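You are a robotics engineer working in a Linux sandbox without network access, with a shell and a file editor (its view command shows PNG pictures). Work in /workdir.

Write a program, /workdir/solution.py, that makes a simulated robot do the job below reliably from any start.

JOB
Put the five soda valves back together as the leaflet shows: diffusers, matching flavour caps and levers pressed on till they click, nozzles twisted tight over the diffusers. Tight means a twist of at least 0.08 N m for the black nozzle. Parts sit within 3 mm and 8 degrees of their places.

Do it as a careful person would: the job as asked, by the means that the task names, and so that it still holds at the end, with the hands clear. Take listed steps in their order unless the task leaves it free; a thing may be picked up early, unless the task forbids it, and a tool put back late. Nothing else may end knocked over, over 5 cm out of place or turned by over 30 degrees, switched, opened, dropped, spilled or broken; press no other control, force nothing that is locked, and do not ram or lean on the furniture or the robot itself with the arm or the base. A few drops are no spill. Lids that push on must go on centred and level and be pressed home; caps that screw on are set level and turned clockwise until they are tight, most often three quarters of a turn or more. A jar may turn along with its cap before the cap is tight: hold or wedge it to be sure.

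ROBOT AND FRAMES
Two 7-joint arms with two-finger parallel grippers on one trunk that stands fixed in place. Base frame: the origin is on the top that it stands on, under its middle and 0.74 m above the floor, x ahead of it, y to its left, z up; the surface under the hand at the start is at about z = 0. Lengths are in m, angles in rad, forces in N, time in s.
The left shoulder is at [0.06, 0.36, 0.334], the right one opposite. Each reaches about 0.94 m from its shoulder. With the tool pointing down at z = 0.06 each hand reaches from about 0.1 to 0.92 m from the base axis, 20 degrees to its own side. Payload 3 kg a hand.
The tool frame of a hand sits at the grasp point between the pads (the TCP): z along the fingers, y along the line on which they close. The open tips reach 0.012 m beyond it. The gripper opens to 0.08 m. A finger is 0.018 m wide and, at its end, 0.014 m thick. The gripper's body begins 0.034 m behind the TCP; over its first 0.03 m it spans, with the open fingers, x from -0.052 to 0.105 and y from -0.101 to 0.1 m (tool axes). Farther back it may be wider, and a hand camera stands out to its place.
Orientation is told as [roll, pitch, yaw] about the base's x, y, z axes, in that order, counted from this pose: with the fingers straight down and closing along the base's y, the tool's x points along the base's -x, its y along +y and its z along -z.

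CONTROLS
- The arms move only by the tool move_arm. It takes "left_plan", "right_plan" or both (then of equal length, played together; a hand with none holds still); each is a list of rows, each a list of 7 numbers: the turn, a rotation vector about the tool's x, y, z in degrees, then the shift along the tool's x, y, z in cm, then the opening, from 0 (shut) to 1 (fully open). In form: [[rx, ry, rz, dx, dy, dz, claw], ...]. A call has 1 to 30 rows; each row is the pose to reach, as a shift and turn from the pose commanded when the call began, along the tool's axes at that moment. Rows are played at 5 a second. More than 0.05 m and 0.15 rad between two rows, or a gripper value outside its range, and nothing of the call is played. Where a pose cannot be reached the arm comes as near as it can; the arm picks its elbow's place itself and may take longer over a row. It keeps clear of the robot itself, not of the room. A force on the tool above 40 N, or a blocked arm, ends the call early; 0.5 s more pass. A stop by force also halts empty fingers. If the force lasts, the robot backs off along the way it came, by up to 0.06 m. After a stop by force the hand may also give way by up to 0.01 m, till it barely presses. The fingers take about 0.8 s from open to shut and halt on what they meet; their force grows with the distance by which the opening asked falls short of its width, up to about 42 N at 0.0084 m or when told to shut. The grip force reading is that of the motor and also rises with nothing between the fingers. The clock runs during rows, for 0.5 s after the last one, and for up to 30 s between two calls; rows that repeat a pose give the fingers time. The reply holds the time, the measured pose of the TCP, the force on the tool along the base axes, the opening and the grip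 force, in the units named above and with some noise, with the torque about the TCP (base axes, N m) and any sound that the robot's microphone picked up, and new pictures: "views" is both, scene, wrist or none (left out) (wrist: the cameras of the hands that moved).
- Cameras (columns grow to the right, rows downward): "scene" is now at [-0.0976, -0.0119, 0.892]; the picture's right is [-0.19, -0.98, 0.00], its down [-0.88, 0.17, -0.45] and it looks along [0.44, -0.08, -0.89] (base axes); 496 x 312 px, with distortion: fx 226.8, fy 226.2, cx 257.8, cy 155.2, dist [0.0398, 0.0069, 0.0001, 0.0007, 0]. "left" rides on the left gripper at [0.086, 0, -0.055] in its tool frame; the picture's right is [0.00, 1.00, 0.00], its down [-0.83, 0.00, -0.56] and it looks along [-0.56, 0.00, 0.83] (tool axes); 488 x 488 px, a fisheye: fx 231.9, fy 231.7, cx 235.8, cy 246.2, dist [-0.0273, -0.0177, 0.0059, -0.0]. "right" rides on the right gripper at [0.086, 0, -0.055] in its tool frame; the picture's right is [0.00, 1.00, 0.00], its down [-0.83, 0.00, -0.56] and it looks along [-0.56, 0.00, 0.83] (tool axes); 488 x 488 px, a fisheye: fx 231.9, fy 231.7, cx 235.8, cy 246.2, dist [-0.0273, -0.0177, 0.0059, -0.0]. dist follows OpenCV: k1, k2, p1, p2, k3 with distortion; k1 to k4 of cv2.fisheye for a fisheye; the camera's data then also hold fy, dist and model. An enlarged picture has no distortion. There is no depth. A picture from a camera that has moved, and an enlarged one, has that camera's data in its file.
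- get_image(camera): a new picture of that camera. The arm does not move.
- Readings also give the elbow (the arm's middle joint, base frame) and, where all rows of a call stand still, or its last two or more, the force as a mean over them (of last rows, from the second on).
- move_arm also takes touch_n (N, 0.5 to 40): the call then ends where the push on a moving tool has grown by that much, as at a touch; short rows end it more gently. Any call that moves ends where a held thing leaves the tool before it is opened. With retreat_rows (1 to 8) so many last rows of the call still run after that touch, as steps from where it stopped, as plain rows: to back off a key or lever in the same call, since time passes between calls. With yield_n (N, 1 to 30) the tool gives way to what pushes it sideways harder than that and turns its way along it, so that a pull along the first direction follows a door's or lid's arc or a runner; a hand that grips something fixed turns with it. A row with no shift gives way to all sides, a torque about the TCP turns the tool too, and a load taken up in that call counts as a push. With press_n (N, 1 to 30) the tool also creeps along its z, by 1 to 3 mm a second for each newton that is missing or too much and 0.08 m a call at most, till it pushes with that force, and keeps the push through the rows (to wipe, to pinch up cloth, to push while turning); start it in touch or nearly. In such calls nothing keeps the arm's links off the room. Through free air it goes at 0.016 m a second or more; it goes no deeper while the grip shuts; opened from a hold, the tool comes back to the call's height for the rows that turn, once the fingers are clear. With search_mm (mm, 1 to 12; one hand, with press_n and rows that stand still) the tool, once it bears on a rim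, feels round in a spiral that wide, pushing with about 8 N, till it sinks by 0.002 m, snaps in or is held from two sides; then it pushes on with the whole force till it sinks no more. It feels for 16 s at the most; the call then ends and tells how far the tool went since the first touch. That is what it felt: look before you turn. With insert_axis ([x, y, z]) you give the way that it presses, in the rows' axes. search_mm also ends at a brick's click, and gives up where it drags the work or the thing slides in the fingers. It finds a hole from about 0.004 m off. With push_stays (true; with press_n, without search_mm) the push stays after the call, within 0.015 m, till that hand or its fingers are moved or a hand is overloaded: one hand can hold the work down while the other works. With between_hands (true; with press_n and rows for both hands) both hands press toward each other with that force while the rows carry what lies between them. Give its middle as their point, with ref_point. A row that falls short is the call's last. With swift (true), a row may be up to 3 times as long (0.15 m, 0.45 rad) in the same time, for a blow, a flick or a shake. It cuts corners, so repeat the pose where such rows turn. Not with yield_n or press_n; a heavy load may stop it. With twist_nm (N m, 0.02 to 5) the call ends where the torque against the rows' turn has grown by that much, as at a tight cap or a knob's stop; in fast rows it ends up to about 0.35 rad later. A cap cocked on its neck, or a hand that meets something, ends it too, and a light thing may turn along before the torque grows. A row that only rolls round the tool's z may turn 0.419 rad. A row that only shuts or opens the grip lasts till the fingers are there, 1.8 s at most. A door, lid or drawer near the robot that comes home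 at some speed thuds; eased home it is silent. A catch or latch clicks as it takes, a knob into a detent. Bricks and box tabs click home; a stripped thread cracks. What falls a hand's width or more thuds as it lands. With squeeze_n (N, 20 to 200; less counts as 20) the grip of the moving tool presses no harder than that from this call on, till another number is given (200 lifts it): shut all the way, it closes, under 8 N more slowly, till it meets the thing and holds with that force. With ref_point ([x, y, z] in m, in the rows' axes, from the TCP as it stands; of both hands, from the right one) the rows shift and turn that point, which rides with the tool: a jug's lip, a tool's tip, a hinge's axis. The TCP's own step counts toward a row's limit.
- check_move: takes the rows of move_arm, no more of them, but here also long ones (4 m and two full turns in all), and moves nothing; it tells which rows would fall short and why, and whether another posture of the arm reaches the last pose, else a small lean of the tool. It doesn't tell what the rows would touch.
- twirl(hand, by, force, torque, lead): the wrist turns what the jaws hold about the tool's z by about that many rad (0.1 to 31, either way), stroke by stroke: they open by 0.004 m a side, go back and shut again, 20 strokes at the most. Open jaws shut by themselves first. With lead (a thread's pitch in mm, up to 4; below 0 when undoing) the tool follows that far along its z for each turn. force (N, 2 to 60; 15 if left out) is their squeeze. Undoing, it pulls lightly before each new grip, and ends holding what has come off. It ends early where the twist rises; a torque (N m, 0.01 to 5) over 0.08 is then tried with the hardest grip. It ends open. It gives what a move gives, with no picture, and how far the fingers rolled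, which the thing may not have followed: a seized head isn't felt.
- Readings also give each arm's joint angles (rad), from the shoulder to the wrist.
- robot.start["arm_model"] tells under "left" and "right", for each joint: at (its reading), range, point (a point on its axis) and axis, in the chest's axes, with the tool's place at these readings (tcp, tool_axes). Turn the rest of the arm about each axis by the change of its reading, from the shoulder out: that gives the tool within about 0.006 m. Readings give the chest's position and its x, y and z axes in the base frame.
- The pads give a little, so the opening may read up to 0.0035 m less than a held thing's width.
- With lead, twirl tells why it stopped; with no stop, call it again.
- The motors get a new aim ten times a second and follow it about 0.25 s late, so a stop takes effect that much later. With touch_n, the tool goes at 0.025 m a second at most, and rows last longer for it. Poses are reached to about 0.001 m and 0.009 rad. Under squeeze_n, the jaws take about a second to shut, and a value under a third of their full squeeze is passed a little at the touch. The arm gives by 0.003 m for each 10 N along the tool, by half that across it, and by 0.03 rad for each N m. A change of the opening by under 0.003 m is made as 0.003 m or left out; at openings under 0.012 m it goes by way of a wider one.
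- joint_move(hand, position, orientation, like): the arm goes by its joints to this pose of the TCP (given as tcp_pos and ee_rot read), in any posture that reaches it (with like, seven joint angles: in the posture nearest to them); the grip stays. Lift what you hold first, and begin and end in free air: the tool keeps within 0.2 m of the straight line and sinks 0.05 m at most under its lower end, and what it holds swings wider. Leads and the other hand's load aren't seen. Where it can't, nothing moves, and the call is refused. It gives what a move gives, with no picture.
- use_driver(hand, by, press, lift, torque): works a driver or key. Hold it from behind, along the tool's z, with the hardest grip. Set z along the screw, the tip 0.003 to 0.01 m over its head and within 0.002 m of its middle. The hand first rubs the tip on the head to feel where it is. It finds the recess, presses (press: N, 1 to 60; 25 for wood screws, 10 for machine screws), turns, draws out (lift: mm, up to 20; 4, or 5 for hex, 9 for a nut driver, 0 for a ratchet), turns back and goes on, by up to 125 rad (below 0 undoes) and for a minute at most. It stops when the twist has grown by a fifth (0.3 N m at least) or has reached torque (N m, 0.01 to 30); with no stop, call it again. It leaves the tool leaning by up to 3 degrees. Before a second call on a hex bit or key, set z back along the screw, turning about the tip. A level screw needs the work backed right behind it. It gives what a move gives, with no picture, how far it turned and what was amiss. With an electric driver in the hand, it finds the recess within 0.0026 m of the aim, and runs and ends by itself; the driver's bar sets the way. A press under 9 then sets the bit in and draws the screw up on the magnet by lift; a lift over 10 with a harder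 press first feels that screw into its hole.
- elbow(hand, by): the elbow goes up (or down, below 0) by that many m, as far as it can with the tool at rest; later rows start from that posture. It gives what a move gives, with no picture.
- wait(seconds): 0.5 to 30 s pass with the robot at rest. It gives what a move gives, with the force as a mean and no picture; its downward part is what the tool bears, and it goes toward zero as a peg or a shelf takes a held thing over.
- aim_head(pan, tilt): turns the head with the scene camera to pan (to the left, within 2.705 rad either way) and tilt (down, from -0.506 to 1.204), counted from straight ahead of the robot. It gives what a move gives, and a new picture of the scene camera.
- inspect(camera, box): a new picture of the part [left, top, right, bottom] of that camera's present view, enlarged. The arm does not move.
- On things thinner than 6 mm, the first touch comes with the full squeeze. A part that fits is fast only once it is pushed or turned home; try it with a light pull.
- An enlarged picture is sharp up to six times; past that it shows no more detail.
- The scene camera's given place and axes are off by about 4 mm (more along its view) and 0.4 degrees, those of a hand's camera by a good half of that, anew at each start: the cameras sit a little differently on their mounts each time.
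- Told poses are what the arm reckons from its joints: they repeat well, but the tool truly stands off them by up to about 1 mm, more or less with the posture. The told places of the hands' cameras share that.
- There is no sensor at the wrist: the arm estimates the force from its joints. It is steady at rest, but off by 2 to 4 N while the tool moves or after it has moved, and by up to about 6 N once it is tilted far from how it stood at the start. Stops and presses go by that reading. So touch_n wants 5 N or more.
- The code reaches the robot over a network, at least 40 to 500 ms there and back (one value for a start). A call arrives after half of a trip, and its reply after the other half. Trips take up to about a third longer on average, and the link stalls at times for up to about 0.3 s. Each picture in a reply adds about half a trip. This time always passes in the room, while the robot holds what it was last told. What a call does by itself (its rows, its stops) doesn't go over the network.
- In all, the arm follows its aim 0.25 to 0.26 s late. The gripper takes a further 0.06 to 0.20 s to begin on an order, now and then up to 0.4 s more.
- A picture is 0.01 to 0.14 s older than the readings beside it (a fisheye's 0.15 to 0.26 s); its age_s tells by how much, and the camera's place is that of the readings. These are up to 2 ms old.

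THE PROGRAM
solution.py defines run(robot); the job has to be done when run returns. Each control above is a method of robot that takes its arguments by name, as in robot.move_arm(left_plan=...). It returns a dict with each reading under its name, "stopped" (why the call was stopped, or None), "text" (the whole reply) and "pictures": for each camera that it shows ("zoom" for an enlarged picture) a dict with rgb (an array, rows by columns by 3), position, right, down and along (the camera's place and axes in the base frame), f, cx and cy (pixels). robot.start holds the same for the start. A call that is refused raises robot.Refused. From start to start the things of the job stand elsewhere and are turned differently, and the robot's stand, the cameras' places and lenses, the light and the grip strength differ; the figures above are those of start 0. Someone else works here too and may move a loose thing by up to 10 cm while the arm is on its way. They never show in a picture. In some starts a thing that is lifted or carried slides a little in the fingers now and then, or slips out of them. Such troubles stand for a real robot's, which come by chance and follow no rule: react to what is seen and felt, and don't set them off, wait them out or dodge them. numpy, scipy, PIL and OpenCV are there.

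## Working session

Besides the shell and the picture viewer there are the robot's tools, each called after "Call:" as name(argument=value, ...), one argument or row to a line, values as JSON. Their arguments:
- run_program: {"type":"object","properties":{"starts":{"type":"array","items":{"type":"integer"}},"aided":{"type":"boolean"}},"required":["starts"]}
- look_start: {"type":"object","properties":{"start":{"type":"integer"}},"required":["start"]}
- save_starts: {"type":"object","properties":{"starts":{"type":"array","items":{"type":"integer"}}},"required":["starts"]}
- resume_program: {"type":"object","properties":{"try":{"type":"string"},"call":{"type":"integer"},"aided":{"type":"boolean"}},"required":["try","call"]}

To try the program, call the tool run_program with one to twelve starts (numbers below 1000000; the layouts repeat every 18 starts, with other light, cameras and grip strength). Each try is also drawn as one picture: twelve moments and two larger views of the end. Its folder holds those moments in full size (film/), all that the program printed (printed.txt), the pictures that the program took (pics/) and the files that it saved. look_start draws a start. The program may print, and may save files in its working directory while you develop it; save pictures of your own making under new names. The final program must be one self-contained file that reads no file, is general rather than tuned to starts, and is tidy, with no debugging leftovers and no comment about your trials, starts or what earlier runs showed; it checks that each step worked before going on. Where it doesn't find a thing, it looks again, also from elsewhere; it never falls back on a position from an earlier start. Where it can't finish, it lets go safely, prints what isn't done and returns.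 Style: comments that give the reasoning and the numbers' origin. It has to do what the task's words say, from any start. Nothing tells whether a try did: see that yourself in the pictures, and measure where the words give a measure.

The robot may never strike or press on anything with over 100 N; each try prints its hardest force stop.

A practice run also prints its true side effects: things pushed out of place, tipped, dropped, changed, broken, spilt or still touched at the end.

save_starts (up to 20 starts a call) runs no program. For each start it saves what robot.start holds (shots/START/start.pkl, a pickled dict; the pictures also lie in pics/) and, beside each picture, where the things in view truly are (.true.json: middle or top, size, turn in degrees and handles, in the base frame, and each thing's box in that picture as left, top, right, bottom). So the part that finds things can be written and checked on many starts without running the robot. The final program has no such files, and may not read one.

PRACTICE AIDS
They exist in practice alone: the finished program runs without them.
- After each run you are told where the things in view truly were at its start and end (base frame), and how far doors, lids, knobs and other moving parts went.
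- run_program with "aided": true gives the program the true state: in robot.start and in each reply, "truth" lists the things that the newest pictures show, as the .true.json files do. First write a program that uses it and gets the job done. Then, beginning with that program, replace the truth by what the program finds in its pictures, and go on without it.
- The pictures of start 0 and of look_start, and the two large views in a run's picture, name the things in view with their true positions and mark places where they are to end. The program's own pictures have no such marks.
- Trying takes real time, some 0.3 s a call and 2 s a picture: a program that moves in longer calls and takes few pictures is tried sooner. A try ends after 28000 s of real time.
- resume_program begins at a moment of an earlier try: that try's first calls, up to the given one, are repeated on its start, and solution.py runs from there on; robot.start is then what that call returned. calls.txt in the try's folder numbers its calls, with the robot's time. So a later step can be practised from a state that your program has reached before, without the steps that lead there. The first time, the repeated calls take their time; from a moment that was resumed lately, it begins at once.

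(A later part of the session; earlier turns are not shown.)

```bash
cd /workdir; cat src/a_model.py src/b_vision.py
```

```text
"""Put five soda valves together in the leaflet's order: diffusers, nozzles, caps, levers.

The hand cameras map the table from above and are calibrated on the block's coloured rings.
Each part is measured from close by before it is gripped, again in the fingers just before it
is fitted, and a last time on its seat. Hand, grip and way are chosen against a model of all
that stands around. One arm works at a time while the other waits high above its shoulder.

Lengths are in m and angles in rad, in the base frame unless said otherwise.
"""
import copy
import itertools
from collections import Counter
from contextlib import suppress
from dataclasses import dataclass, replace
from functools import cache, cached_property

import cv2
import numpy as np
from scipy.optimize import least_squares, linear_sum_assignment
from scipy.spatial.transform import Rotation

UP = np.array([0.0, 0.0, 1.0])


class Setback(Exception):
    """A step did not work; the job takes a new look and goes on from what it sees."""


class Barred(Setback):
    """A step cannot be done as planned, but nothing has been upset."""


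# ---------------------------------------------------------------------------------- geometry

def about_z(angle):
    c, s = np.cos(angle), np.sin(angle)
    return np.array([[c, -s, 0], [s, c, 0], [0, 0, 1]])


def about_y(angle):
    c, s = np.cos(angle), np.sin(angle)
    return np.array([[c, 0, s], [0, 1, 0], [-s, 0, c]])


def unit(vectors):
    return vectors / (np.linalg.norm(vectors, axis=-1, keepdims=True) + 1e-12)


def heading(vector):
    return np.arctan2(vector[1], vector[0])


@dataclass(frozen=True, eq=False)
class Frame:
    """A place and three axes (the columns)."""
    origin: np.ndarray
    axes: np.ndarray

    def __matmul__(self, inner):
        return Frame(self.outward(inner.origin), self.axes @ inner.axes)

    def outward(self, points):
        return np.asarray(points) @ self.axes.T + self.origin

    def inward(self, points):
        return (np.asarray(points) - self.origin) @ self.axes

    def inverse(self):
        return Frame(-self.origin @ self.axes, self.axes.T)


def level(x=0.0, y=0.0, z=0.0, yaw=0.0):
    return Frame(np.array([x, y, z], float), about_z(yaw))


def tilted(angle):
    return Frame(np.zeros(3), about_y(angle))


@dataclass(frozen=True, eq=False)
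class Solid:
    """A box about a frame. Rounding its z edges fully makes it a cylinder."""
    frame: Frame
    half: np.ndarray
    margin: float = 0.0         # how far to keep off it, by how well its place is known
    rounding: float = 0.0

    def within(self, frame):
        return replace(self, frame=frame @ self.frame)

    def distance(self, points):
        over = np.abs(self.frame.inward(points)) - self.half
        flat = over[:, :2] + self.rounding
        side = np.hypot(*np.maximum(flat, 0).T) + np.minimum(flat.max(1), 0) - self.rounding
        both = np.stack([side, over[:, 2]])
        return np.hypot(*np.maximum(both, 0)) + np.minimum(both.max(0), 0)

    def box_corners(self, grow=0.0):
        return self.frame.outward(list(itertools.product((-1, 1), repeat=3)) * (self.half + grow))

    @cached_property
    def bounds(self):
        return self.box_corners().min(0), self.box_corners().max(0)

    def corners(self, grow=0.0):
        angles = np.radians(np.arange(1, 360, 30))
        rim = np.c_[np.cos(angles), np.sin(angles)]
        rim = np.sign(rim) * (self.half[:2] - self.rounding) + rim * (self.rounding + grow)
        return self.frame.outward([[*xy, z] for xy in rim for z in (-self.half[2], self.half[2])])

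    def skin(self, spacing):
        ticks = [np.linspace(-1, 1, int(2 * h / spacing) + 2) for h in self.half]
        lattice = np.stack(np.meshgrid(*ticks), -1).reshape(-1, 3)
        return self.frame.outward(lattice[np.abs(lattice).max(1) == 1] * self.half)


def box(xs, ys, zs, margin=0.0):
    spans = np.array([xs, ys, zs], float)
    return Solid(level(*spans.mean(1)), np.ptp(spans, axis=1) / 2, margin)


def cylinder(x, y, radius, zs, margin=0.0):
    half = np.array([radius, radius, (zs[1] - zs[0]) / 2])
    return Solid(level(x, y, np.mean(zs)), half, margin, radius)


# Edges are arrays of points along them, each row with its direction: x, y, z, dx, dy, dz.

ALL_ROUND = np.linspace(0, 2 * np.pi, 40, endpoint=False)


def circle_edge(radius, z, angles=ALL_ROUND):
    c, s = np.cos(angles), np.sin(angles)
    return np.c_[radius * c, radius * s, np.full_like(c, z), -s, c, 0 * c]


def line_edge(start, end, spacing=0.002):
    start, way = np.asarray(start), np.subtract(end, start)
    count = max(2, int(np.linalg.norm(way) / spacing))
    shares = (np.arange(count) + 0.5) / count
    return np.c_[start + shares[:, None] * way, np.tile(unit(way), (count, 1))]


def turned_edges(profile, eye):
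    """The edges that a convex turned shape, given as (z, radius) pairs, shows to the eye."""
    away, bearing = np.hypot(eye[0], eye[1]), heading(eye)
    angles = ALL_ROUND
    edges, facing = [], [np.full(len(angles), eye[2] < profile[0][0])]
    for (z0, r0), (z1, r1) in itertools.pairwise(profile):
        graze = (r0 + (r1 - r0) * (eye[2] - z0) / (z1 - z0)) / away
        facing.append(np.cos(angles - bearing) > graze)
        if abs(graze) < 1:
            for angle in bearing + np.arccos(graze) * np.array([-1, 1]):
                edges.append(line_edge(about_z(angle) @ [r0, 0, z0], about_z(angle) @ [r1, 0, z1]))
    facing.append(np.full(len(angles), eye[2] > profile[-1][0]))
    for k, (z, radius) in enumerate(profile):
        # The rims at the ends are sharp; a bend in between shows only where it is the outline.
        sharp = k in (0, len(profile) - 1)
        shown = facing[k] | facing[k + 1] if sharp else facing[k] ^ facing[k + 1]
        edges.append(circle_edge(radius, z, angles[shown]))
    return np.vstack(edges)


def box_outline(solid, eye, rounding):
    """The rounded edges of a box between a face that the eye sees and one that it does not."""
    edges, core, own_eye = [], solid.half - rounding, solid.frame.inward(eye)
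    for along, first, second in itertools.product(range(3), (-1, 1), (-1, 1)):
        a, b = (along + 1) % 3, (along + 2) % 3
        if (own_eye[a] * first > core[a]) != (own_eye[b] * second > core[b]):
            middle, way = np.zeros(3), np.eye(3)[along] * core
            middle[a], middle[b] = first * core[a], second * core[b]
            out = unit(np.cross(way, own_eye - middle))
            middle += rounding * out * np.sign(out @ middle)
            # Short edges get as many points as long ones: they alone tell a lengthwise shift.
            edges.append(line_edge(*solid.frame.outward([middle - way, middle + way]), core[along] / 6))
    return np.vstack(edges)


def in_sight(points, eye, solids):
    """Which of the points none of the solids hides from the eye."""
    steps = np.arange(0.003, 0.1, 0.003)
    rays = (points[:, None] + unit(eye - points)[:, None] * steps[:, None]).reshape(-1, 3)
    free = np.ones(len(rays), bool)
    for solid in solids:
        free &= solid.distance(rays) > 0
    return free.reshape(len(points), -1).all(1)


# ------------------------------------------------------------------------ the things of the job
# All sizes were measured in enlarged pictures from the calibrated hand cameras. A part's frame
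# lies in the middle of its foot, with z toward its top; a lever's x runs along its paddle.

@dataclass(frozen=True, eq=False)
class Kind:
    name: str
    colour: str | None      # a cap has that of its flavour
    radius: float
    height: float
    grip: float             # where the TCP holds it, above its foot
    row: float              # its seat's place on the valve, behind the pin
    mouth: float            # the height at which its foot meets the pin, boss, stud or slot
    seat: float             # the height of its foot when it is home
    profile: tuple = ()     # the turned body, as (z, radius)
    bore: float = 0.0       # the radius of the hole in its foot


BLOCK_TOP = 0.050
BLOCK_BODY = box((-0.070, 0.070), (-0.168, 0.168), (0, BLOCK_TOP), 0.001)
VALVE_YS = np.arange(-2, 3) * 0.068
RING_RADIUS = 0.0168
DIFFUSER = Kind('diffuser', 'white', 0.009, 0.022, 0.015, 0.0, 0.067, 0.056, ((0, 0.009), (0.0168, 0.009)), 0.0035)
NOZZLE = Kind('nozzle', 'black', 0.017, 0.043, 0.018, 0.0, 0.056, BLOCK_TOP,
              ((0, 0.0166), (0.026, 0.0166), (0.043, 0.0125)), 0.0135)
CAP = Kind('cap', None, 0.012, 0.017, 0.015, -0.052, 0.059, BLOCK_TOP, ((0, 0.012), (0.016, 0.012)), 0.007)
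LEVER = Kind('lever', 'black', 0.014, 0.088, 0.072, 0.052, 0.066, BLOCK_TOP)
ORDER = (DIFFUSER, NOZZLE, CAP, LEVER)      # the leaflet's
DIFFUSER_NUB = ((0.017, 0.0055), (0.0197, 0.0055), (0.0222, 0.0035))
NOZZLE_SPOUT = 0.0095
LEVER_BOXES = (box((-0.0056, 0.0056), (-0.0022, 0.0022), (0, 0.054)),
               box((-0.0135, 0.0135), (-0.0038, 0.0038), (0.054, 0.088)))
LEVER_ROUNDINGS = (0.0008, 0.0024)
RACK_TOP, SOCKET_DEPTH = 0.006, 0.02
RACK_PLATE = box((-0.053, 0.053), (-0.088, 0.088), (0, RACK_TOP), 0.001)    # with 0.003 for the map's error
RACK_SOCKETS = ((-0.03, 0.06), (-0.03, 0.0), (-0.03, -0.06), (0.03, 0.03), (0.03, -0.03))
LEAFLET_WIDTH, LEAFLET_LENGTH, LEAFLET_LEAN = 0.42, 0.31, np.radians(25)
# Hue (degrees) and strength of the flavours' colours; see misfits().
FLAVOURS = {'red': (0, 1.1), 'orange': (-30, 1.55), 'brown': (-17, 0.2),
            'green': (-138, 0.8), 'blue': (105, 0.9)}
UPRIGHT, LYING, UPSIDE_DOWN = 0, 90, 180
TABLE_TINT = (0.73, 1.0, 1.3)       # the pale blue top against white things, in linear light


@dataclass(frozen=True, eq=False)
class Part:
    kind: Kind
    colour: str
    frame: Frame

    def within(self, frame):
        return replace(self, frame=frame @ self.frame)

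    def resting(self, spot, tilt=UPRIGHT, on_edge=False):
        """With its middle over a level spot, tilted by so many degrees toward the spot's x."""
        spin = level(yaw=np.pi / 2 if self.kind is LEVER and not on_edge else 0.0)
        part = replace(self, frame=tilted(np.radians(tilt)) @ spin)
        return part.within(spot @ level(-part.middle[0], 0, -part.bottom))

    def twin_among(self, parts):
        """The same part in another map, if it is there; a map is good to about 0.004."""
        return next((part for part in parts
                     if part.name == self.name and np.hypot(*(part.middle - self.middle)[:2]) < 0.008), None)

    @property
    def name(self):
        return f'{self.colour} {self.kind.name}'

    @property
    def middle(self):
        """Of its bulk, which for a lever is the paddle."""
        return self.frame.outward(LEVER_BOXES[1].frame.origin if self.kind is LEVER else UP * self.kind.height / 2)

    @property
    def axis(self):
        return self.frame.axes[:, 2]

    @property
    def tilt(self):
        """To the nearest quarter turn: UPRIGHT, LYING or UPSIDE_DOWN."""
        return 90 * round(np.arccos(np.clip(self.axis[2], -1, 1)) * 2 / np.pi)

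    @property
    def in_rack(self):
        """Said of a loose part: a lever does not stand by itself."""
        return self.kind is LEVER and self.tilt == UPRIGHT

    @property
    def on_edge(self):
        """A lever may come to lie on the narrow side of its paddle."""
        return self.kind is LEVER and abs(self.frame.axes[2, 0]) > 0.7

    @property
    def bottom(self):
        return self.corners()[:, 2].min()

    @property
    def width(self):
        """In the tool's frame: along the line on which the fingers close, where they hold it."""
        held = min(self.solids(), key=lambda solid: solid.distance(np.zeros((1, 3))))
        return np.ptp(held.corners()[:, 1])

    def corners(self):
        return np.vstack([solid.corners() for solid in self.solids()])

    def solids(self, margin=0.0):
        kind = self.kind
        shapes = LEVER_BOXES if kind is LEVER else [cylinder(0, 0, kind.radius, (0, kind.height))]
        return [replace(shape, margin=margin).within(self.frame) for shape in shapes]

    def edges(self, eye, screens=()):
        """The edges that it shows to the eye past the screens, in its own frame."""
        own_eye = self.frame.inward(eye)
        if self.kind is LEVER:
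            stem, paddle = map(box_outline, LEVER_BOXES, [own_eye] * 2, LEVER_ROUNDINGS)
            edges = np.vstack([stem[in_sight(stem[:, :3], own_eye, LEVER_BOXES[1:])], paddle])
        else:
            edges = turned_edges(self.kind.profile, own_eye)
        if self.kind is DIFFUSER:
            nub = turned_edges(DIFFUSER_NUB, own_eye)[::3]
            body = cylinder(0, 0, DIFFUSER.radius, (0, DIFFUSER_NUB[0][0]))
            edges = np.vstack([edges, nub[in_sight(nub[:, :3], own_eye, [body])]])
        if self.kind is NOZZLE and own_eye[2] > NOZZLE.height:
            edges = np.vstack([edges, circle_edge(NOZZLE_SPOUT, NOZZLE.height)])
        if self.kind.bore and own_eye[2] < 0:
            edges = np.vstack([edges, circle_edge(self.kind.bore, 0)])
        return edges[in_sight(self.frame.outward(edges[:, :3]), eye, screens)]


def seat_of(kind, valve):
    """A part's home in the block's frame, which lies on the table under the middle pin."""
    return level(kind.row, VALVE_YS[valve], kind.seat, np.pi / 2)


def block_solids():
    """Foot plate and body, then each valve's stud, boss, pin and slot."""
    solids = [box((-0.078, 0.078), (-0.193, 0.193), (0, 0.006), 0.001), BLOCK_BODY]
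    for y in VALVE_YS:
        solids += [cylinder(CAP.row, y, 0.006, (0, CAP.mouth), 0.001),
                   cylinder(0, y, 0.0122, (0, NOZZLE.mouth), 0.001),
                   cylinder(0, y, 0.003, (0, DIFFUSER.mouth), 0.003),
                   box((0.046, 0.057), (y - 0.0095, y + 0.0095), (0, LEVER.mouth), 0.002)]
    return solids


def rack_solids():
    return [RACK_PLATE] + [box((x - 0.007, x + 0.007), (y - 0.011, y + 0.011), (0, RACK_TOP + SOCKET_DEPTH), 0.004)
                           for x, y in RACK_SOCKETS]


def leaflet_solids():
    """The sheet and the room for its prop; the frame lies in the middle of the lower edge."""
    ys = (-LEAFLET_WIDTH / 2, LEAFLET_WIDTH / 2)
    sheet = box((0, 0.01), ys, (0, LEAFLET_LENGTH), 0.012)
    return [sheet.within(tilted(LEAFLET_LEAN)),
            box((0.05, 0.17), ys, (0, 0.09), 0.008), box((0.09, 0.16), ys, (0, 0.18), 0.008)]


def robot_solids():
    """The head's post and the arms' feet, with the room that the robot itself keeps round them."""
    solids = [cylinder(0, 0, 0.06, (0, 0.15), 0.005), cylinder(0, 0, 0.04, (0, 0.55), 0.005)]
    for y in (-0.36, 0.36):
        solids += [cylinder(0.06, y, radius, zs, 0.003) for radius, zs in
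                   ((0.089, (0, 0.04)), (0.096, (0.043, 0.137)), (0.075, (0.14, 0.40)))]
    return solids


HAND_IN_VIEW = 7        # so many of the hand's solids show in its own camera


def hand_solids(gap):
    """The hand in its tool frame: from the data sheet and from pictures of it from the side."""
    solids = []
    for side in (-1, 1):
< truncated lines 363-583 >
...re = locate(pictures, grid(*zip(*table)), pattern, screens)
        if score < 0.3:
            raise Setback(f'the {name} is not in view')
        frames.append(frame)
    return table, *frames


def ring_flavours(pictures, block):
    """The flavour of each valve, by the ring round its stud. Each flavour occurs once."""
    cells, costs = grid_round(block), np.zeros((len(VALVE_YS), len(FLAVOURS)))
    for picture in pictures:
        rgb, seen = top_view(picture, cells, BLOCK_TOP)
        ratios = rgb / table_colour(rgb, seen)
        for valve, y in enumerate(VALVE_YS):
            away = np.linalg.norm(cells - block.outward([CAP.row, y, 0])[:2], axis=-1)
            costs[valve] += np.minimum(misfits(ratios[seen & (away > 0.008) & (away < 0.015)]), 6).sum(1)
    return [list(FLAVOURS)[k] for k in linear_sum_assignment(costs)[1]]


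def find_levers(pictures, rack):
    """The levers that stand in the rack: where a paddle would be, the pictures are black."""
    cells = grid_round(rack)
    black = colour_shares(pictures, cells, RACK_TOP + LEVER.grip)['black']
    levers = [Part(LEVER, 'black', rack @ level(*xy, RACK_TOP, np.pi / 2)) for xy in RACK_SOCKETS]
    return [lever for lever in levers
            if black[np.linalg.norm(cells - lever.middle[:2], axis=-1) < 0.008].mean() > 0.25]


def patchiness(votes, seen, radius):
    """Near 1 where the views agree on a patch of just about this radius."""
    away = np.hypot(*np.mgrid[-25:26, -25:26]) * CELL
    inside, outside = (
        cv2.filter2D(np.float32(votes), -1, area / area.sum())
        / np.maximum(cv2.filter2D(np.float32(seen), -1, area / area.sum()), 0.8)
        for area in (away < 0.8 * radius, np.abs(away - 2.2 * radius) < 0.004))
    return cv2.GaussianBlur(inside - 1.5 * outside, (0, 0), 1.0)


def find_parts(pictures, cells, sought, screens):
    """The parts of the sought kinds and colours that are on the table, the surest first."""
    # Laid on a plane through the parts' bodies, the patches of all views overlap at the parts.
    views = [top_view(picture, cells, 0.015, screens) for picture in pictures]
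    masks, seen = [colours(*view, locally=True) for view in views], sum(view[1] for view in views)
    scores = np.reshape([patchiness(sum(mask[colour] for mask in masks), seen, kind.radius)
                         for kind, colour in sought], (-1, *seen.shape))
    for solid in screens:
        scores[:, distances(solid, cells, 0.015) < solid.margin + 0.004] = 0
    parts = []
    while scores.max(initial=0) > 0.42 and len(parts) < 40:
        which, i, j = np.unravel_index(scores.argmax(), scores.shape)
        parts.append(Part(*sought[which], level(*cells[i, j])))
        extent = max(parts[-1].kind.radius + 0.012, 0.8 * parts[-1].kind.height)
        scores[:, np.linalg.norm(cells - cells[i, j], axis=-1) < extent] = 0
    return parts


def find_changes(before, now, cells, plates, furniture, parts):
    """Level spots, on the table or one of the plates, where something has turned up between two
    sets of the same views. This finds a fallen part whatever it lies on and however it glares.
    The solids of the parts cover the changes that are accounted for."""
    floors = np.max([plate.bounds[1][2] * (distances(plate, cells, 0.001) < 0) for plate in plates], axis=0)
    scores = np.zeros(floors.shape)
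    for floor in np.unique(floors):
        screens = parts + [solid for solid in furniture if solid.bounds[1][2] > floor + 0.03]
        votes = count = np.zeros_like(scores)
        for earlier, later in zip(before, now):
            (old, seen), (new, _) = (top_view(p, cells, floor + 0.01, screens, 0.004) for p in (earlier, later))
            ratio = np.log((new + 10) / (old + 10))
            ratio -= np.median(ratio[seen], axis=0)
            # Of brightness and of hue together; grain and soft shadows stay under about 0.4.
            change = np.abs(ratio.mean(-1)) + 2 * np.ptp(ratio, axis=-1)
            votes, count = votes + seen * np.interp(change, (0.4, 1.1), (0, 1)), count + seen
        votes, count = (cv2.GaussianBlur(total, (0, 0), 0.007 / CELL) for total in (votes, count))
        scores = np.where(floors == floor, votes / (count + 0.5), scores)
    spots = []
    while scores.max() > 0.1:
        place = np.unravel_index(scores.argmax(), scores.shape)
        spots.append(level(*cells[place], floors[place]))
        scores[np.linalg.norm(cells - cells[place], axis=-1) < 0.02] = 0
    return spots


# -------------------------------------------------------------------- measuring things by edges

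FINE_PIXEL = 0.00025    # at this scale most of the grain is gone, and all close-ups are judged alike


def edge_pixels(picture, frame, edges, camera=None):
    """Where the points of the edges fall in the picture, and the directions across them."""
    pixels = picture.project(frame.outward(edges[:, :3]), camera)
    along = picture.project(frame.outward(edges[:, :3] + 1e-4 * edges[:, 3:]), camera) - pixels
    return pixels, unit(along[:, ::-1] * [1, -1])


def contrast(tones, pixels, across):
    """How clearly the colour steps across these places, from 0 to 1."""
    step = np.linalg.norm(sample(tones, pixels + across) - sample(tones, pixels - across), axis=-1)
    return step ** 2 / (step ** 2 + 0.6 ** 2)     # grain alone makes steps of about 0.2


def nearest_edges(picture, pixels, across, reach):
    """The clearest step within reach (pixels) of each place, and a weight for it."""
    shifts = np.linspace(-reach, reach, 41)
    line = pixels[:, None] + shifts[:, None] * across[:, None]
    step = np.linalg.norm(sample(picture.tones, line + across[:, None])
                          - sample(picture.tones, line - across[:, None]), axis=-1)
    peak = np.zeros(step.shape, bool)
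    peak[:, 1:-1] = (step[:, 1:-1] >= step[:, :-2]) & (step[:, 1:-1] > step[:, 2:])
    clear = peak * step ** 2 / (step ** 2 + 0.6 ** 2)
    chosen = np.arange(len(line)), (clear * (1 - 0.4 * (shifts / reach) ** 2)).argmax(1)
    return line[chosen], clear[chosen]


def fit_edges(pictures, predict, start, spread, reaches):
    """Parameters that bring predicted edges onto those seen; each is about 0 give or take its
    spread. predict(parameters) gives edge_pixels for every picture. Also tells which share of
    the edges is really there."""
    values = np.array(start, float)
    for reach in reaches:
        found = [(across, *nearest_edges(picture, pixels, across, reach))
                 for picture, (pixels, across) in zip(pictures, predict(values))]

        def misses(trial):
            return np.concatenate([((pixels - seen) * across).sum(1)
                                   for (pixels, _), (across, seen, _) in zip(predict(trial), found)])

        weights = np.concatenate([clear for _, _, clear in found])
        for _ in range(2):
            # Steps that belong to something else lie far off and lose their say.
            say = np.sqrt(weights / (1 + (3 * misses(values) / reach) ** 2)) * 3 / reach
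            values = least_squares(lambda trial: np.r_[say * misses(trial), trial / spread],
                                   values, x_scale=spread, max_nfev=4).x
    return values, np.mean(np.minimum(3 * weights, 1) / (1 + (2 * misses(values) / reach) ** 4))


def ring_edges():
    ring = circle_edge(RING_RADIUS, BLOCK_TOP + 0.0003)
    return np.vstack([ring + [CAP.row, y, 0, 0, 0, 0] for y in VALVE_YS])


def visible_rings(picture, block, screens):
    edges = ring_edges()
    points = block.outward(edges[:, :3])
    return edges[in_sight(points, picture.eye, [*screens, *picture.screens])
                 & picture.shows(picture.project(points))]


def calibrate(pictures, block, screens):
    """A hand camera's trim and the block's frame, from views of the rings from several sides:
    an error of the mount turns with the hand, while the rings stay."""
    rings = [visible_rings(picture, block, screens) for picture in pictures]

    def predict(values):
        return [edge_pixels(picture, block @ level(*values[6:]), edges, picture.trimmed(values[:6]))
                for picture, edges in zip(pictures, rings)]

    # The data sheet puts the mount within about 2 mm and 0.004 rad.
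    spread = np.array([0.002, 0.002, 0.004] + [0.004] * 3 + [0.005, 0.005, 0.001, 0.03])
    values, support = fit_edges(pictures, predict, np.zeros(10), spread, (12, 8, 5, 3, 2))
    return values[:6], block @ level(*values[6:]), support


def fit_block(picture, block, screens):
    """The block as the arm reckons it in this very posture, which may differ by about 1 mm."""
    edges = visible_rings(picture, block, screens)
    if len(edges) < 20:
        return block
    values, support = fit_edges(
        [picture], lambda values: [edge_pixels(picture, block @ level(*values), edges)],
        np.zeros(3), np.array([0.0005, 0.0005, 0.0003]), (4, 2.5, 2))
    return block @ level(*values) if support > 0.5 else block


def fit_part(picture, part, frame_for, ranges, spread, screens=()):
    """Measure a part. frame_for(parameters) places it; each parameter is tried over its range.
    Gives the part and the share of its edges that the picture bears out."""
    picture = picture.scaled(picture.pixel_at(part.middle) / FINE_PIXEL)
    screens = [solid for solid in (*screens, *picture.screens)
               if solid.distance(np.linspace(part.middle, picture.eye, 20)).min() < 0.06]

    def edges_for(values):
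        return replace(part, frame=frame_for(values)).edges(picture.eye, screens)

    trials = np.array(list(itertools.product(*ranges)), float)
    edges = edges_for(trials.mean(0))
    if len(edges) < 20:
        return part, 0.0
    # The ranges' steps move an edge by up to about 1 mm, so edges are widened to that.
    tones = cv2.GaussianBlur(picture.tones, (0, 0), 1.8)
    pixels, across = map(np.array, zip(*(edge_pixels(picture, frame_for(t), edges) for t in trials)))
    along = across[..., ::-1] * [1, -1]
    scores = (contrast(tones, pixels, 2 * across) - contrast(tones, pixels, 2 * along)).mean(1)
    results = [(part, 0.0)]
    while scores.max() > -1 and len(results) < 6:
        start = scores.argmax()
        scores[np.abs(pixels - pixels[start]).mean((1, 2)) < 4] = -1
        shown = max(edges_for(trials[start]), edges[::2], key=len)
        values, support = fit_edges(
            [picture], lambda values: [edge_pixels(picture, frame_for(values), shown)],
            trials[start], np.array(spread), (7, 4, 2.5))
        results.append((replace(part, frame=frame_for(values)), support))
    return max(results, key=lambda result: result[1])


def span(limit, step):
    return np.arange(-limit, limit + step / 2, step)


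def fit_resting(picture, part, screens):
    """A loose part whose place is known to 0.011 and, if it lies, its heading to 15 degrees."""
    pivot = level(*part.middle)
    own, turns = pivot.inverse() @ part.frame, span(0.24, 0.12) if part.tilt == LYING else [0.0]
    return fit_part(picture, part, lambda v: pivot @ level(*v[:2], 0, v[2]) @ own,
                    [span(0.011, 0.0012)] * 2 + [turns], [0.02, 0.02, max(turns) + 1e-4], screens)


def likeness(picture, part):
    """Tells ways of resting apart. Most of a wrong outline runs through plain table or plain
    part; where two outlines are alike, the bore in the foot decides."""
    picture = picture.scaled(picture.pixel_at(part.middle) / FINE_PIXEL)
    tones = cv2.GaussianBlur(picture.tones, (0, 0), 1.5)
    steepness = np.sqrt(np.square(np.gradient(tones, axis=(0, 1))).sum((0, 3)))
    pixels, _ = edge_pixels(picture, part.frame, part.edges(picture.eye))
    outline = cv2.polylines(np.zeros(steepness.shape, np.uint8), [cv2.convexHull(pixels.round().astype(np.int32))], True, 1)
    score = np.log(cv2.mean(steepness, outline)[0] + 1e-6)
    if part.frame.inward(picture.eye)[2] < -0.02:
        bore = edge_pixels(picture, part.frame, circle_edge(part.kind.bore, 0))
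        score += 0.5 * (nearest_edges(picture, *bore, 3)[1].mean() - 0.3)
    return score


def darkness(picture, lever):
    """The share of a lying lever's length that is darker than the ground beside it. Its edges
    alone are a poor judge, for it seldom lies quite flat."""
    spine = lever.frame.outward(np.outer(np.arange(0.004, LEVER.height - 0.002, 0.004), UP))
    aside = (LEVER.radius + 0.006) * np.cross(lever.axis, UP)
    left, middle, right = sample(picture.rgb, picture.project([spine - aside, spine, spine + aside])).sum(-1)
    return np.mean(middle < 0.85 * np.minimum(left, right))


def fit_fallen(picture, part, screens):
    """A loose part that may rest in any way. The way that was expected gets the benefit of doubt."""
    spot = level(*part.middle[:2], part.bottom, heading(part.axis))
    spots = [spot @ level(yaw=yaw) for yaw in np.radians(np.arange(0, 360, 30))]
    if part.kind is LEVER:
        guesses = [part.resting(spot, LYING, on_edge) for spot in spots for on_edge in (False, True)]
        seen, _ = max((fit_resting(picture, guess, []) for guess in guesses),
                      key=lambda result: result[1] + darkness(picture, result[0]))
        return seen, darkness(picture, seen)
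    guesses = [part.resting(spot), part.resting(spot, UPSIDE_DOWN), *(part.resting(spot, LYING) for spot in spots)]
    return max((fit_resting(picture, guess, screens) for guess in guesses),
               key=lambda result: likeness(picture, result[0]) + 0.05 * result[0].axis @ part.axis)


def fit_seated(picture, part, screens):
    """A part that may stand too high on its seat, or beside it."""
    aside = unit(np.cross(picture.eye - part.middle, UP))
    results = [fit_part(picture, part, lambda v: level(*v[0] * aside + v[1] * UP) @ part.frame,
                        [span(0.0036, 0.0012), heights], [0.02] * 2, screens)
               for heights in (span(0.0012, 0.0012), span(0.006, 0.0012) + 0.0084)]
    return max(results, key=lambda result: result[1])


def fit_held(picture, part, tool):
    """A part that may have slid down between the pads."""
    across, nearby = tool.axes[:, 1], span(0.0012, 0.0012)
    ways = np.array([-UP, np.cross(across, UP), across])

    def attempt(slides):
        seen, support = fit_part(picture, part, lambda v: level(*v @ ways) @ part.frame,
                                 [slides, nearby, 0.7 * nearby], [0.001 + max(slides), 0.001, 0.001])
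        return support, ways @ (seen.middle - part.middle)

    # From here, a slide under 0.0025 cannot be told from a small error in the part's distance.
    # That distance was seen better while the part stood, so it is kept.
    support, shift = attempt(nearby)
    results = [(support + 0.05, shift * [0, 0, 1])]
    for middle in (0.006, 0.014, 0.022):
        support, shift = attempt(middle + span(0.0036, 0.0012))
        if shift[0] > 0.0025:
            results.append((support, shift * [1, 0, 1]))
    support, shift = max(results, key=lambda result: result[0])
    return part.within(level(*shift @ ways)), support
```

```bash
cd /workdir; sed -n 355,372p src/a_model.py; sed -n 1,215p src/b_vision.py
```

```text
HAND_IN_VIEW = 7        # so many of the hand's solids show in its own camera


def hand_solids(gap):
    """The hand in its tool frame: from the data sheet and from pictures of it from the side."""
    solids = []
    for side in (-1, 1):
        # A finger: the pad, then two steps for the crank that leads outward behind it.
        for inner, outer, zs in ((0, 0.014, (-0.011, 0.0115)), (0.009, 0.020, (-0.019, -0.011)),
                                 (0.012, 0.026, (-0.035, -0.019))):
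            solids.append(box((-0.0095, 0.0095), side * (gap / 2 + np.array([inner, outer])), zs))
    camera = Solid(Frame(np.array([0.092, 0, -0.068]), about_y(-0.6)), np.full(3, 0.0135))
    return solids + [box((-0.022, 0.022), (-0.102, 0.102), (-0.060, -0.0345)),
                     box((-0.032, 0.032), (-0.104, 0.104), (-0.155, -0.060)),
                     box((-0.053, -0.028), (-0.018, 0.018), (-0.087, -0.046)),
                     box((0.030, 0.080), (-0.006, 0.006), (-0.100, -0.072)), camera]


# ----------------------------------------------------------------------------------- pictures

class Picture:
    """A picture and its camera. The trim shifts and turns the told camera to where it truly is."""

    def __init__(self, data, trim=np.zeros(6), screens=()):
        self.data, self.trim = data, trim
        self.screens = list(screens)    # the camera's own hand, which hides part of the view
        self.told = Frame(np.array(data['position']),
                          np.c_[data['right'], data['down'], data['along']])
        self.camera = self.trimmed(trim)
        self.eye = self.camera.origin
        self.size = np.array(data['rgb'].shape[1::-1])

    def trimmed(self, trim):
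        return self.told @ Frame(trim[:3], Rotation.from_rotvec(trim[3:]).as_matrix())

    def project(self, points, camera=None):
        """Columns and rows of points. The told centre counts from the picture's corner."""
        x, y, z = np.moveaxis((camera or self.camera).inward(points), -1, 0)
        data, radius = self.data, np.hypot(x, y) + 1e-12
        if data.get('model') == 'fisheye':
            angle = np.minimum(np.arctan2(radius, z), 1.4)
            scale = angle * np.polyval([*data['dist'][::-1], 1], angle ** 2) / radius
        else:
            # Enlarged pictures are plain; the head's wide view only serves to aim them.
            scale = 1 / np.maximum(z, 1e-3)
        return np.stack([data['cx'] + data['f'] * x * scale,
                         data['cy'] + data.get('fy', data['f']) * y * scale], -1) - 0.5

    def shows(self, pixels):
        inside = ((pixels > 1) & (pixels < self.size - 2)).all(-1)
        if self.data.get('model') == 'fisheye':
            off_centre = np.linalg.norm(pixels - [self.data['cx'], self.data['cy']], axis=-1)
            inside &= off_centre < 0.48 * self.size[0]
        return inside

    def pixel_at(self, point):
        """The length that one pixel spans at a point."""
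        return np.linalg.norm(point - self.eye) / self.data['f']

    def scaled(self, factor):
        data = {**self.data, **{name: self.data[name] * factor for name in ('f', 'cx', 'cy')}}
        data['rgb'] = cv2.resize(np.asarray(data['rgb'], np.float32), None, fx=factor, fy=factor,
                                 interpolation=cv2.INTER_AREA if factor < 1 else cv2.INTER_LINEAR)
        return Picture(data, self.trim, self.screens)

    @cached_property
    def rgb(self):
        return cv2.GaussianBlur(np.asarray(self.data['rgb'], np.float32), (0, 0), 0.7)

    @cached_property
    def tones(self):
        """The root evens out the contrast of edges in the light and in the shade."""
        return np.sqrt(self.rgb + 4)


def enlarged(robot, camera, wide, points):
    """The data of a new, enlarged picture of the points. The box's corners become its corners."""
    rays = wide.camera.inward(points)
    rays /= np.maximum(rays[:, 2:], 0.01)
    corners = wide.project(wide.camera.outward([rays.min(0), rays.max(0)]))
    frame = np.clip(corners + 0.5, 0, wide.size).round(1)
    try:
        return robot.inspect(camera=camera, box=frame.ravel().tolist())['pictures']['zoom']
    except robot.Refused as refusal:
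        raise Setback(f'out of the view of the {camera} camera: {refusal}') from refusal


def sample(image, pixels):
    flat = pixels.reshape(len(pixels), -1, 2).astype(np.float32)
    values = cv2.remap(image, flat, None, cv2.INTER_LINEAR, borderMode=cv2.BORDER_REPLICATE)
    return values.reshape(pixels.shape[:-1] + image.shape[2:])


# ------------------------------------------------------------------- finding things by colour

CELL = 0.002


def grid(xs, ys):
    return np.stack(np.meshgrid(np.arange(*xs, CELL), np.arange(*ys, CELL), indexing='ij'), -1)


def grid_round(frame):
    return grid(*zip(frame.origin[:2] - 0.2, frame.origin[:2] + 0.2))


def distances(solid, cells, z):
    return solid.distance(np.insert(cells, 2, z, axis=-1).reshape(-1, 3)).reshape(cells.shape[:2])


def top_view(picture, cells, z, screens=(), grow=0.003):
    """The picture laid on the cells of a level plane, and which of them it really shows."""
    pixels = picture.project(np.dstack([cells, np.full(cells.shape[:2], z)]))
    seen, eye = picture.shows(pixels).astype(np.uint8), picture.eye
    for solid in [*screens, *picture.screens]:
        rays = solid.corners(grow) - eye
        shadow = eye[:2] + rays[:, :2] * (eye[2] - z) / np.maximum(-rays[:, 2:], 0.003)
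        outline = ((shadow - cells[0, 0]) / CELL)[:, ::-1].round().astype(np.int32)
        cv2.fillConvexPoly(seen, cv2.convexHull(outline), 0)
    return sample(picture.rgb, pixels), seen > 0


def table_colour(rgb, seen):
    """Colours are judged against the table's, which frees them of a camera's cast and exposure.
    Of all that fills much of a view, the table is the bluest."""
    rgb = rgb[seen] + 1
    blueness = rgb[:, 2] / (rgb[:, 0] + 6)
    return np.median(rgb[blueness >= np.median(blueness)], axis=0) if len(rgb) else np.ones(3)


def misfits(ratios):
    """How unlike each flavour colours are, given against the table; 1 is the usual scatter.
    Glare adds the same light to all channels, so their differences in linear light are used."""
    red, green, blue = np.moveaxis(ratios ** 2.2 * TABLE_TINT, -1, 0)
    tint = red - green + 1j * (blue - green) + 1e-9
    apart = [np.log(tint / strength / np.exp(1j * np.radians(hue))) for hue, strength in FLAVOURS.values()]
    return np.hypot(np.real(apart) / 0.55, np.imag(apart) / 0.26)


def colours(rgb, seen, locally=False):
    """Masks of the colours of the job. Small things are judged against the table nearby,
    shadows and all."""
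    table = table_colour(rgb, seen)
    if locally:
        table = cv2.medianBlur(np.where(seen[..., None], rgb, table).astype(np.uint8), 41) + 1.0
    # The offset keeps the grain in dark places from counting as colour.
    red, green, blue = np.moveaxis(np.log((rgb + 6) / (table + 6)), -1, 0)
    warmth, light = red - blue, np.max([red, green, blue], axis=0)
    grey = -np.log(TABLE_TINT) / 2.2
    purity = np.hypot(red - green - grey[0], blue - green - grey[2])
    misfit = misfits(rgb / table)
    masks = {name: own <= np.minimum(misfit.min(0), 1.8) for name, own in zip(FLAVOURS, misfit)}
    masks['brown'] &= green < -0.05     # white things have a tinge of it too, but are lighter
    masks['vivid'] = (purity > 0.4) | ((purity > 0.17) & (warmth > 0.4))
    masks['white'] = (warmth > 0.1) & (purity < 0.17) & (light > (0.1 if locally else -0.2))
    masks['black'] = (light < -0.65) & (purity < 0.35) & ~masks['brown']
    masks['table'] = (np.abs(warmth) < 0.13) & (light > -0.9)
    return {name: mask & seen for name, mask in masks.items()}


def colour_shares(pictures, cells, z, screens=()):
    """For each colour and cell: the share of the pictures that show this colour there."""
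    views = [top_view(picture, cells, z, screens) for picture in pictures]
    masks = [colours(*view) for view in views]
    count = np.maximum(sum(seen for _, seen in views), 1)
    return {name: (sum(m[name] for m in masks) / count).astype(np.float32) for name in masks[0]}


def locate(pictures, cells, pattern, screens=()):
    """The level frame in which a pattern fits best, and how well (up to 1).

    The pattern lists (colour, weight, z, xs, ys): points where the colour must or must not be.
    The things of the work place face the robot, so turns of up to 30 degrees are tried."""
    shares = {z: colour_shares(pictures, cells, z, screens) for z in {entry[2] for entry in pattern}}
    pad, (rows, columns) = 160, cells.shape[:2]
    layers = [np.pad(cv2.GaussianBlur(shares[z][colour], (0, 0), 1.5), pad)
              for colour, _, z, _, _ in pattern]
    best = (-np.inf, None)
    for yaw in np.radians(np.arange(-30, 31, 1.5)):
        total = np.zeros((rows, columns), np.float32)
        for layer, (_, weight, _, xs, ys) in zip(layers, pattern):
            points = np.array(list(itertools.product(xs, ys))) @ about_z(yaw)[:2, :2].T
            for i, j in (points / CELL).round().astype(int) + pad:
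                total += layer[i:i + rows, j:j + columns] * (weight / len(points))
        if total.max() > best[0]:
            best = (total.max(), level(*cells.reshape(-1, 2)[total.argmax()], 0, yaw))
    return best[1], best[0]


BLOCK_PATTERN = (
    ('vivid', 0.6, BLOCK_TOP, CAP.row + np.array([-0.009, 0.009]), [*VALVE_YS - 0.009, *VALVE_YS + 0.009]),
    ('vivid', -0.3, BLOCK_TOP, [CAP.row], [*VALVE_YS - 0.022, *VALVE_YS + 0.022]),
    ('vivid', -0.3, BLOCK_TOP, [CAP.row + 0.022], VALVE_YS),
    ('white', 0.4, BLOCK_TOP, [-0.005, 0.005], VALVE_YS))
RACK_PATTERN = (
    ('white', 0.5, RACK_TOP, [-0.046, 0.046], np.linspace(-0.08, 0.08, 7)),
    ('white', 0.5, RACK_TOP, np.linspace(-0.045, 0.045, 5), [-0.081, 0, 0.081]),
    ('white', -0.5, RACK_TOP, [-0.054, 0.054], np.linspace(-0.08, 0.08, 7)),
    ('white', -0.5, RACK_TOP, np.linspace(-0.045, 0.045, 5), [-0.089, 0.089]))
LEAFLET_PATTERN = (
    ('white', 0.4, 0.0, [0.005], np.linspace(-0.205, 0.205, 11)),
    ('white', -0.4, 0.0, [-0.005], np.linspace(-0.205, 0.205, 11)),
    ('white', 0.3, 0.04, [0.04 * np.tan(LEAFLET_LEAN)], [-0.205, 0.205]),
    ('white', -0.3, 0.04, [0.04 * np.tan(LEAFLET_LEAN)], [-0.215, 0.215]),
    ('white', 0.3, 0.12, [0.12 * np.tan(LEAFLET_LEAN)], np.linspace(-0.2, 0.2, 11)))


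def table_bounds(pictures, cells):
    """The lowest and the highest x and y of the table top."""
    table = (colour_shares(pictures, cells, 0.0)['table'] > 0.45).astype(np.uint8)
    table = cv2.morphologyEx(table, cv2.MORPH_OPEN, np.ones((15, 15), np.uint8))
    if not table.any():
        raise Setback('the table is not in view')
    # Smaller patches of its colour are things that stand beyond it.
    patches = cv2.connectedComponents(table)[1]
    sizes = np.bincount(patches.ravel())[patches] * table
    top = cells[sizes > sizes.max() / 4]
    return top.min(0), top.max(0)


def find_furniture(pictures, head_pictures):
    """The table's bounds and the frames of block, rack and leaflet."""
    table = table_bounds(pictures + head_pictures, grid((0, 0.95), (-1, 1)))
    frames = []
    for name, pattern in (('block', BLOCK_PATTERN), ('rack', RACK_PATTERN), ('leaflet', LEAFLET_PATTERN)):
        # The block is as pale and as wide as the leaflet, so once found it is left out.
        screens = [BLOCK_BODY.within(block) for block in frames[:1]]
        frame, score = locate(pictures, grid(*zip(*table)), pattern, screens)
        if score < 0.3:
            raise Setback(f'the {name} is not in view')
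        frames.append(frame)
    return table, *frames
```

```bash
cd /workdir; cat src/c_arm.py
```

```text
# ----------------------------------------------------------------------------------- the arms

FULL_GAP = 0.08
ROW_SHIFT, ROW_TURN = 0.04, 0.135       # a little under what one row may hold
# From the arm model. The elbow stands beside the axes of upper arm and forearm, and the wrist
# behind the TCP and beside the tool's axis.
UPPER_ARM, FOREARM, ELBOW_ASIDE, WRIST_BACK, WRIST_ASIDE = 0.316, 0.384, 0.0825, 0.207, 0.088
JOINT_LEVERS = (0.8, 0.8, 0.55, 0.55, 0.25, 0.25, 0.11)     # how far the hand may be from each axis
# In legs this short, a move by the joints stays near the straight line and so keeps its posture.
LONGEST_LEG = 6 * (0.8,) + (1.5,)
OPEN_LANE = 0.35        # the x that is equally far from the shoulders and the leaflet
BALL_RADIUS = 0.065     # a row of such balls covers the housings of wrist, forearm and elbow
# The robot keeps a wrist this far from the other arm's shoulder. Between the two figures, the
# elbow has to give way, which it does along rows but not in a move by the joints.
NEAREST_TO_SHOULDER, CLEAR_OF_SHOULDER = 0.172, 0.22


def tool_axes(yaw, pitch=0.0):
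    """Fingers down. A pitch above 0 tilts them toward the camera's side and lifts the camera."""
    return about_z(yaw) @ np.diag([-1.0, 1.0, -1.0]) @ about_y(pitch)


def raised(frame, height):
    return level(z=height) @ frame


def backed(tool, length):
    return tool @ level(z=-length)


def turn_of(axes):
    return Rotation.from_matrix(axes).as_rotvec()


def corner(a, b, opposite):
    """The angle between two sides of a triangle."""
    return np.arccos((a ** 2 + b ** 2 - opposite ** 2) / (2 * a * b))


def rows_needed(start, end):
    step = start.inverse() @ end
    return max(np.linalg.norm(step.origin) / ROW_SHIFT, np.linalg.norm(turn_of(step.axes)) / ROW_TURN)


def shares(count):
    return np.linspace(0, 1, int(count) + 2)[1:]


class Arm:
    def __init__(self, robot, name):
        self.robot, self.name = robot, name
        self.side = 1 if name == 'left' else -1
        model = robot.start['arm_model'][name]
        self.shoulder = np.add(robot.start['chest position'], model['point'][0])
        self.other_shoulder = self.shoulder * [1, -1, 1]
        self.senses = np.resize([-self.side, 1], 7)     # the two arms count their turns mirrored
        # Some of each range is kept in hand, and the elbow is never stretched straight.
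        low, high = np.transpose(model['range'])
        self.ranges = (low + [0.3, 0.1, 0.1, 0.8, 0.2, 0.2, 0.12],
                       high - [0.3, 0.1, 0.1, 0.015, 0.2, 0.1, 0.12])
        # From here its camera sees its half of the table, and the other arm passes underneath.
        self.rest = Frame(self.shoulder + [0.25, 0, 0.286], tool_axes(0, np.radians(22)))
        self.reading = robot.start
        self.opening = FULL_GAP
        self.trim = np.zeros(6)
        self.clicks = 0
        self.first_tool = self.tool
        self.load = None        # the part in the fingers, in the tool's frame
        self.source = None      # and where it was taken from
        self.barred = []        # poses that it has failed to get to

    @property
    def tool(self):
        turn = Rotation.from_euler('xyz', self.reading[f'{self.name}_ee_rot']).as_matrix()
        return Frame(np.array(self.reading[f'{self.name}_tcp_pos']), turn @ tool_axes(0))

    @property
    def angles(self):
        return np.array(self.reading[f'{self.name}_joint angles'])

    @property
    def gap(self):
        return self.reading[f'{self.name}_finger_gap']

    @property
    def held(self):
        return self.load.within(self.tool)

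    @property
    def resting(self):
        return np.linalg.norm(self.tool.origin - self.rest.origin) < 0.01

    # Where it can go

    def links(self, angles):
        """The frames of elbow, wrist and tool for these joint angles."""
        bearing, lean, swivel, bend, twist, nod, roll = angles * self.senses
        elbow = (level(*self.shoulder, bearing) @ tilted(lean)
                 @ level(0, 0, UPPER_ARM, swivel) @ level(ELBOW_ASIDE) @ tilted(bend))
        wrist = elbow @ level(-ELBOW_ASIDE, 0, FOREARM, twist) @ tilted(nod)
        return elbow, wrist, wrist @ level(-WRIST_ASIDE, 0, WRIST_BACK, roll)

    def balls(self, angles):
        elbow, wrist, tool = self.links(angles)
        # The elbow's wide housing counts where it stands farther out than any work place has to
        # allow for. To the trunk it gives way by itself.
        housing = elbow.outward([[0, -0.055, 0], [0, 0.055, 0], [-ELBOW_ASIDE, 0, 0.09]])
        return np.vstack([tool.outward(np.outer([-0.16, -0.21, -0.26], UP)),
                          np.linspace(wrist.origin, elbow.origin, 8),
                          housing[np.abs(housing[:, 1]) > 0.49]])

    def off_other_shoulder(self, angles):
        return np.hypot(*(self.balls(angles) - self.other_shoulder)[:, :2].T).min()

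    def gate(self, angles):
        """For a posture hard by the other shoulder, a pose farther out and higher up; else None."""
        tool, lack = self.links(angles)[2], CLEAR_OF_SHOULDER - self.off_other_shoulder(angles)
        out = np.r_[unit((tool.origin - self.other_shoulder)[:2]), 1]
        return level(*(lack + 0.025) * out) @ tool if lack > 0 else None

    def posture(self, tool):
        """The joint angles that reach a pose with the elbow straight up, or None."""
        upper, fore = np.hypot([UPPER_ARM, FOREARM], ELBOW_ASIDE)
        upper_kink, fore_kink = np.arctan2(ELBOW_ASIDE, [UPPER_ARM, FOREARM])
        across, z = unit(np.cross(UP, tool.origin - self.shoulder)), tool.axes[:, 2]
        if in_plane := abs(z @ across) < 0.015:     # it leans sideways by no more than a pose's error
            z = z - (z @ across) * across
        flange = tool.origin - WRIST_BACK * z - self.shoulder
        wrist = flange - WRIST_ASIDE * unit(np.cross(z, across))
        for _ in range(12):
            length = np.linalg.norm(wrist)
            if not 0.1 < length < upper + fore:
                return None
            lean = np.arccos(wrist[2] / length) - corner(upper, length, fore) - upper_kink
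            bend = np.pi - corner(upper, fore, length) + upper_kink + fore_kink
            axes = about_z(heading(wrist)) @ about_y(lean + bend)
            # The wrist stands on the side from which the forearm comes, and that depends on it.
            before, wrist = wrist, flange - WRIST_ASIDE * unit(axes[:, 2] - (axes[:, 2] @ z) * z)
            if in_plane or np.linalg.norm(wrist - before) < 0.0003:
                break
        else:
            return None
        twist = 0.0 if in_plane else heading(z @ axes)
        hand = (axes @ about_z(twist)).T @ tool.axes
        nod, roll = np.arctan2(hand[0, 2], hand[2, 2]), np.arctan2(hand[1, 0], hand[1, 1])
        low, high = self.ranges
        angles = self.senses * [heading(before), lean, 0, bend, twist, nod, roll]
        angles = low + (angles - low) % (2 * np.pi)
        # A nearly straight wrist would have to whirl round to keep up a sideways lean.
        return angles if (angles < high).all() and (in_plane or nod > 0.2) else None

    def was_barred_from(self, tool):
        return any(rows_needed(tool, other) < 0.5 for other in self.barred)

    def posture_above(self, tool, height, drift):
        """Over a pose, and by the drift toward the open lane between the trunk and the leaflet;
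        at the ends of the arm's reach, a little farther out or in."""
        x, _, z = tool.origin
        tool = level(np.clip(OPEN_LANE - x, -drift, drift), 0, max(height - z, 0)) @ tool
        out = unit((tool.origin - self.shoulder)[:2])
        postures = (self.posture(level(*shift * out) @ tool) for shift in (0, 0.02, -0.02, 0.05, -0.05, -0.1))
        return next((angles for angles in postures if angles is not None), None)

    def ways(self, goal):
        """Lists of postures that lead up, across and down to a pose, the lowest way first. The
        hand turns on the way across or, where there is no room for that, before or after it."""
        end = self.posture(goal)
        for drift, height in itertools.product((0.0, 0.1), (0.13, 0.17, 0.24, 0.33, 0.42, 0.0)):
            up, down = (self.posture_above(tool, height, drift) for tool in (self.tool, goal))
            if all(angles is not None for angles in (up, down, end)):
                for turn in (up, np.r_[up[:6], down[6]], np.r_[down[:6], up[6]]):
                    yield height, [self.angles, up, turn, down, end]

    def rows(self, way):
        steps = [self.tool.inverse() @ pose for pose in way]
        return {f'{self.name}_plan': [
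            np.r_[np.degrees(turn_of(step.axes)), 100 * step.origin, self.opening / FULL_GAP].tolist()
            for step in steps]}

    def accepts(self, way):
        """The robot's own verdict, which also knows its body and the other arm."""
        return 'fall short' not in self.robot.check_move(**self.rows(way))['text']

    # Moving

    def call(self, control, **arguments):
        try:
            self.reading = control(**arguments)
        except self.robot.Refused as refusal:
            raise Barred(f'the {self.name} arm refused: {refusal}') from refusal
        self.clicks += any(sound in str(self.reading.get('heard')) for sound in ('snap', 'click'))
        if self.load and self.gap < 0.002:
            lost, self.load = self.load, None
            raise Setback(f'the {lost.name} slipped out of the fingers')
        return self.reading

    def swing(self, postures, goal):
        """Go by the joints. Along rows the elbow would wander outward as the hand turns."""
        stops = []
        for start, end in itertools.pairwise(postures):
            change = np.abs(end - start)
            if change.max() > 0.04:
                stops += [start + share * (end - start) for share in shares((change / LONGEST_LEG).max())]
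        stops = [postures[0], *stops[:-1], postures[-1]]
        for start, end in itertools.pairwise(stops):
            tool = goal if end is stops[-1] else self.links(end)[2]
            orientation = Rotation.from_matrix(tool.axes @ tool_axes(0)).as_euler('xyz')
            self.call(self.robot.joint_move, hand=self.name, position=tool.origin.tolist(),
                      orientation=orientation.tolist(), like=end.tolist())
            if self.reading['stopped']:
                raise Setback(self.reading['stopped'])
            if np.linalg.norm(self.links(self.angles)[0].origin - self.links(end)[0].origin) > 0.05:
                raise Barred(f'the {self.name} elbow has not come to the planned place')
        # The arm follows 0.25 s late, and a picture is as much older than its readings.
        self.call(self.robot.wait, seconds=0.5)

    def play(self, way, **options):
        return self.call(self.robot.move_arm, **self.rows(way), **options)

    def follow(self, way, slack=0.005, **options):
        """A row at rest ends a way, so that the reading tells where the next one begins."""
        reply = self.play(way + way[-1:], **options)
        if reply['stopped'] or np.linalg.norm(self.tool.origin - way[-1].origin) > slack:
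            raise Setback(reply['stopped'] or f'the {self.name} arm fell short')

    def move(self, goal, **options):
        """Go straight to a pose."""
        start = self.tool
        step = start.inverse() @ goal
        self.follow([start @ Frame(s * step.origin, Rotation.from_rotvec(s * turn_of(step.axes)).as_matrix())
                     for s in shares(rows_needed(start, goal))], **options)

    def settle(self, goal, **options):
        """One move ends up to about 1 mm off; moving by what is left gets nearer."""
        for _ in range(3):
            self.move(goal, **options)
            if np.hypot(*(self.tool.origin - goal.origin)[:2]) < 0.0005:
                break

    def set_fingers(self, opening):
        self.opening = opening
        self.play([self.tool])

    def press(self, force, rows=4, **options):
        """Push straight down, however the hand is tilted."""
        down = (-self.tool.axes[2]).tolist()
        return self.play(rows * [self.tool], press_n=force, insert_axis=down, **options)

    # Looking

    def picture(self, data):
        # The pads give, so the fingers stand a little wider than the reading says.
        hand = [solid.within(self.tool) for solid in hand_solids(self.gap + 0.001)]
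        return Picture(data, self.trim, hand[:HAND_IN_VIEW])

    def look(self):
        return self.picture(self.robot.get_image(camera=self.name)['pictures'][self.name])

    def enlarge(self, points):
        """The camera rides on the hand, so its very first view serves to aim an enlarged one."""
        wide = Picture(self.robot.start['pictures'][self.name])
        points = self.first_tool.outward(self.tool.inward(points))
        return self.picture(enlarged(self.robot, self.name, wide, points))

    def close_up(self, part, around):
        return self.enlarge(np.vstack([solid.box_corners(around) for solid in part.solids()]))
```

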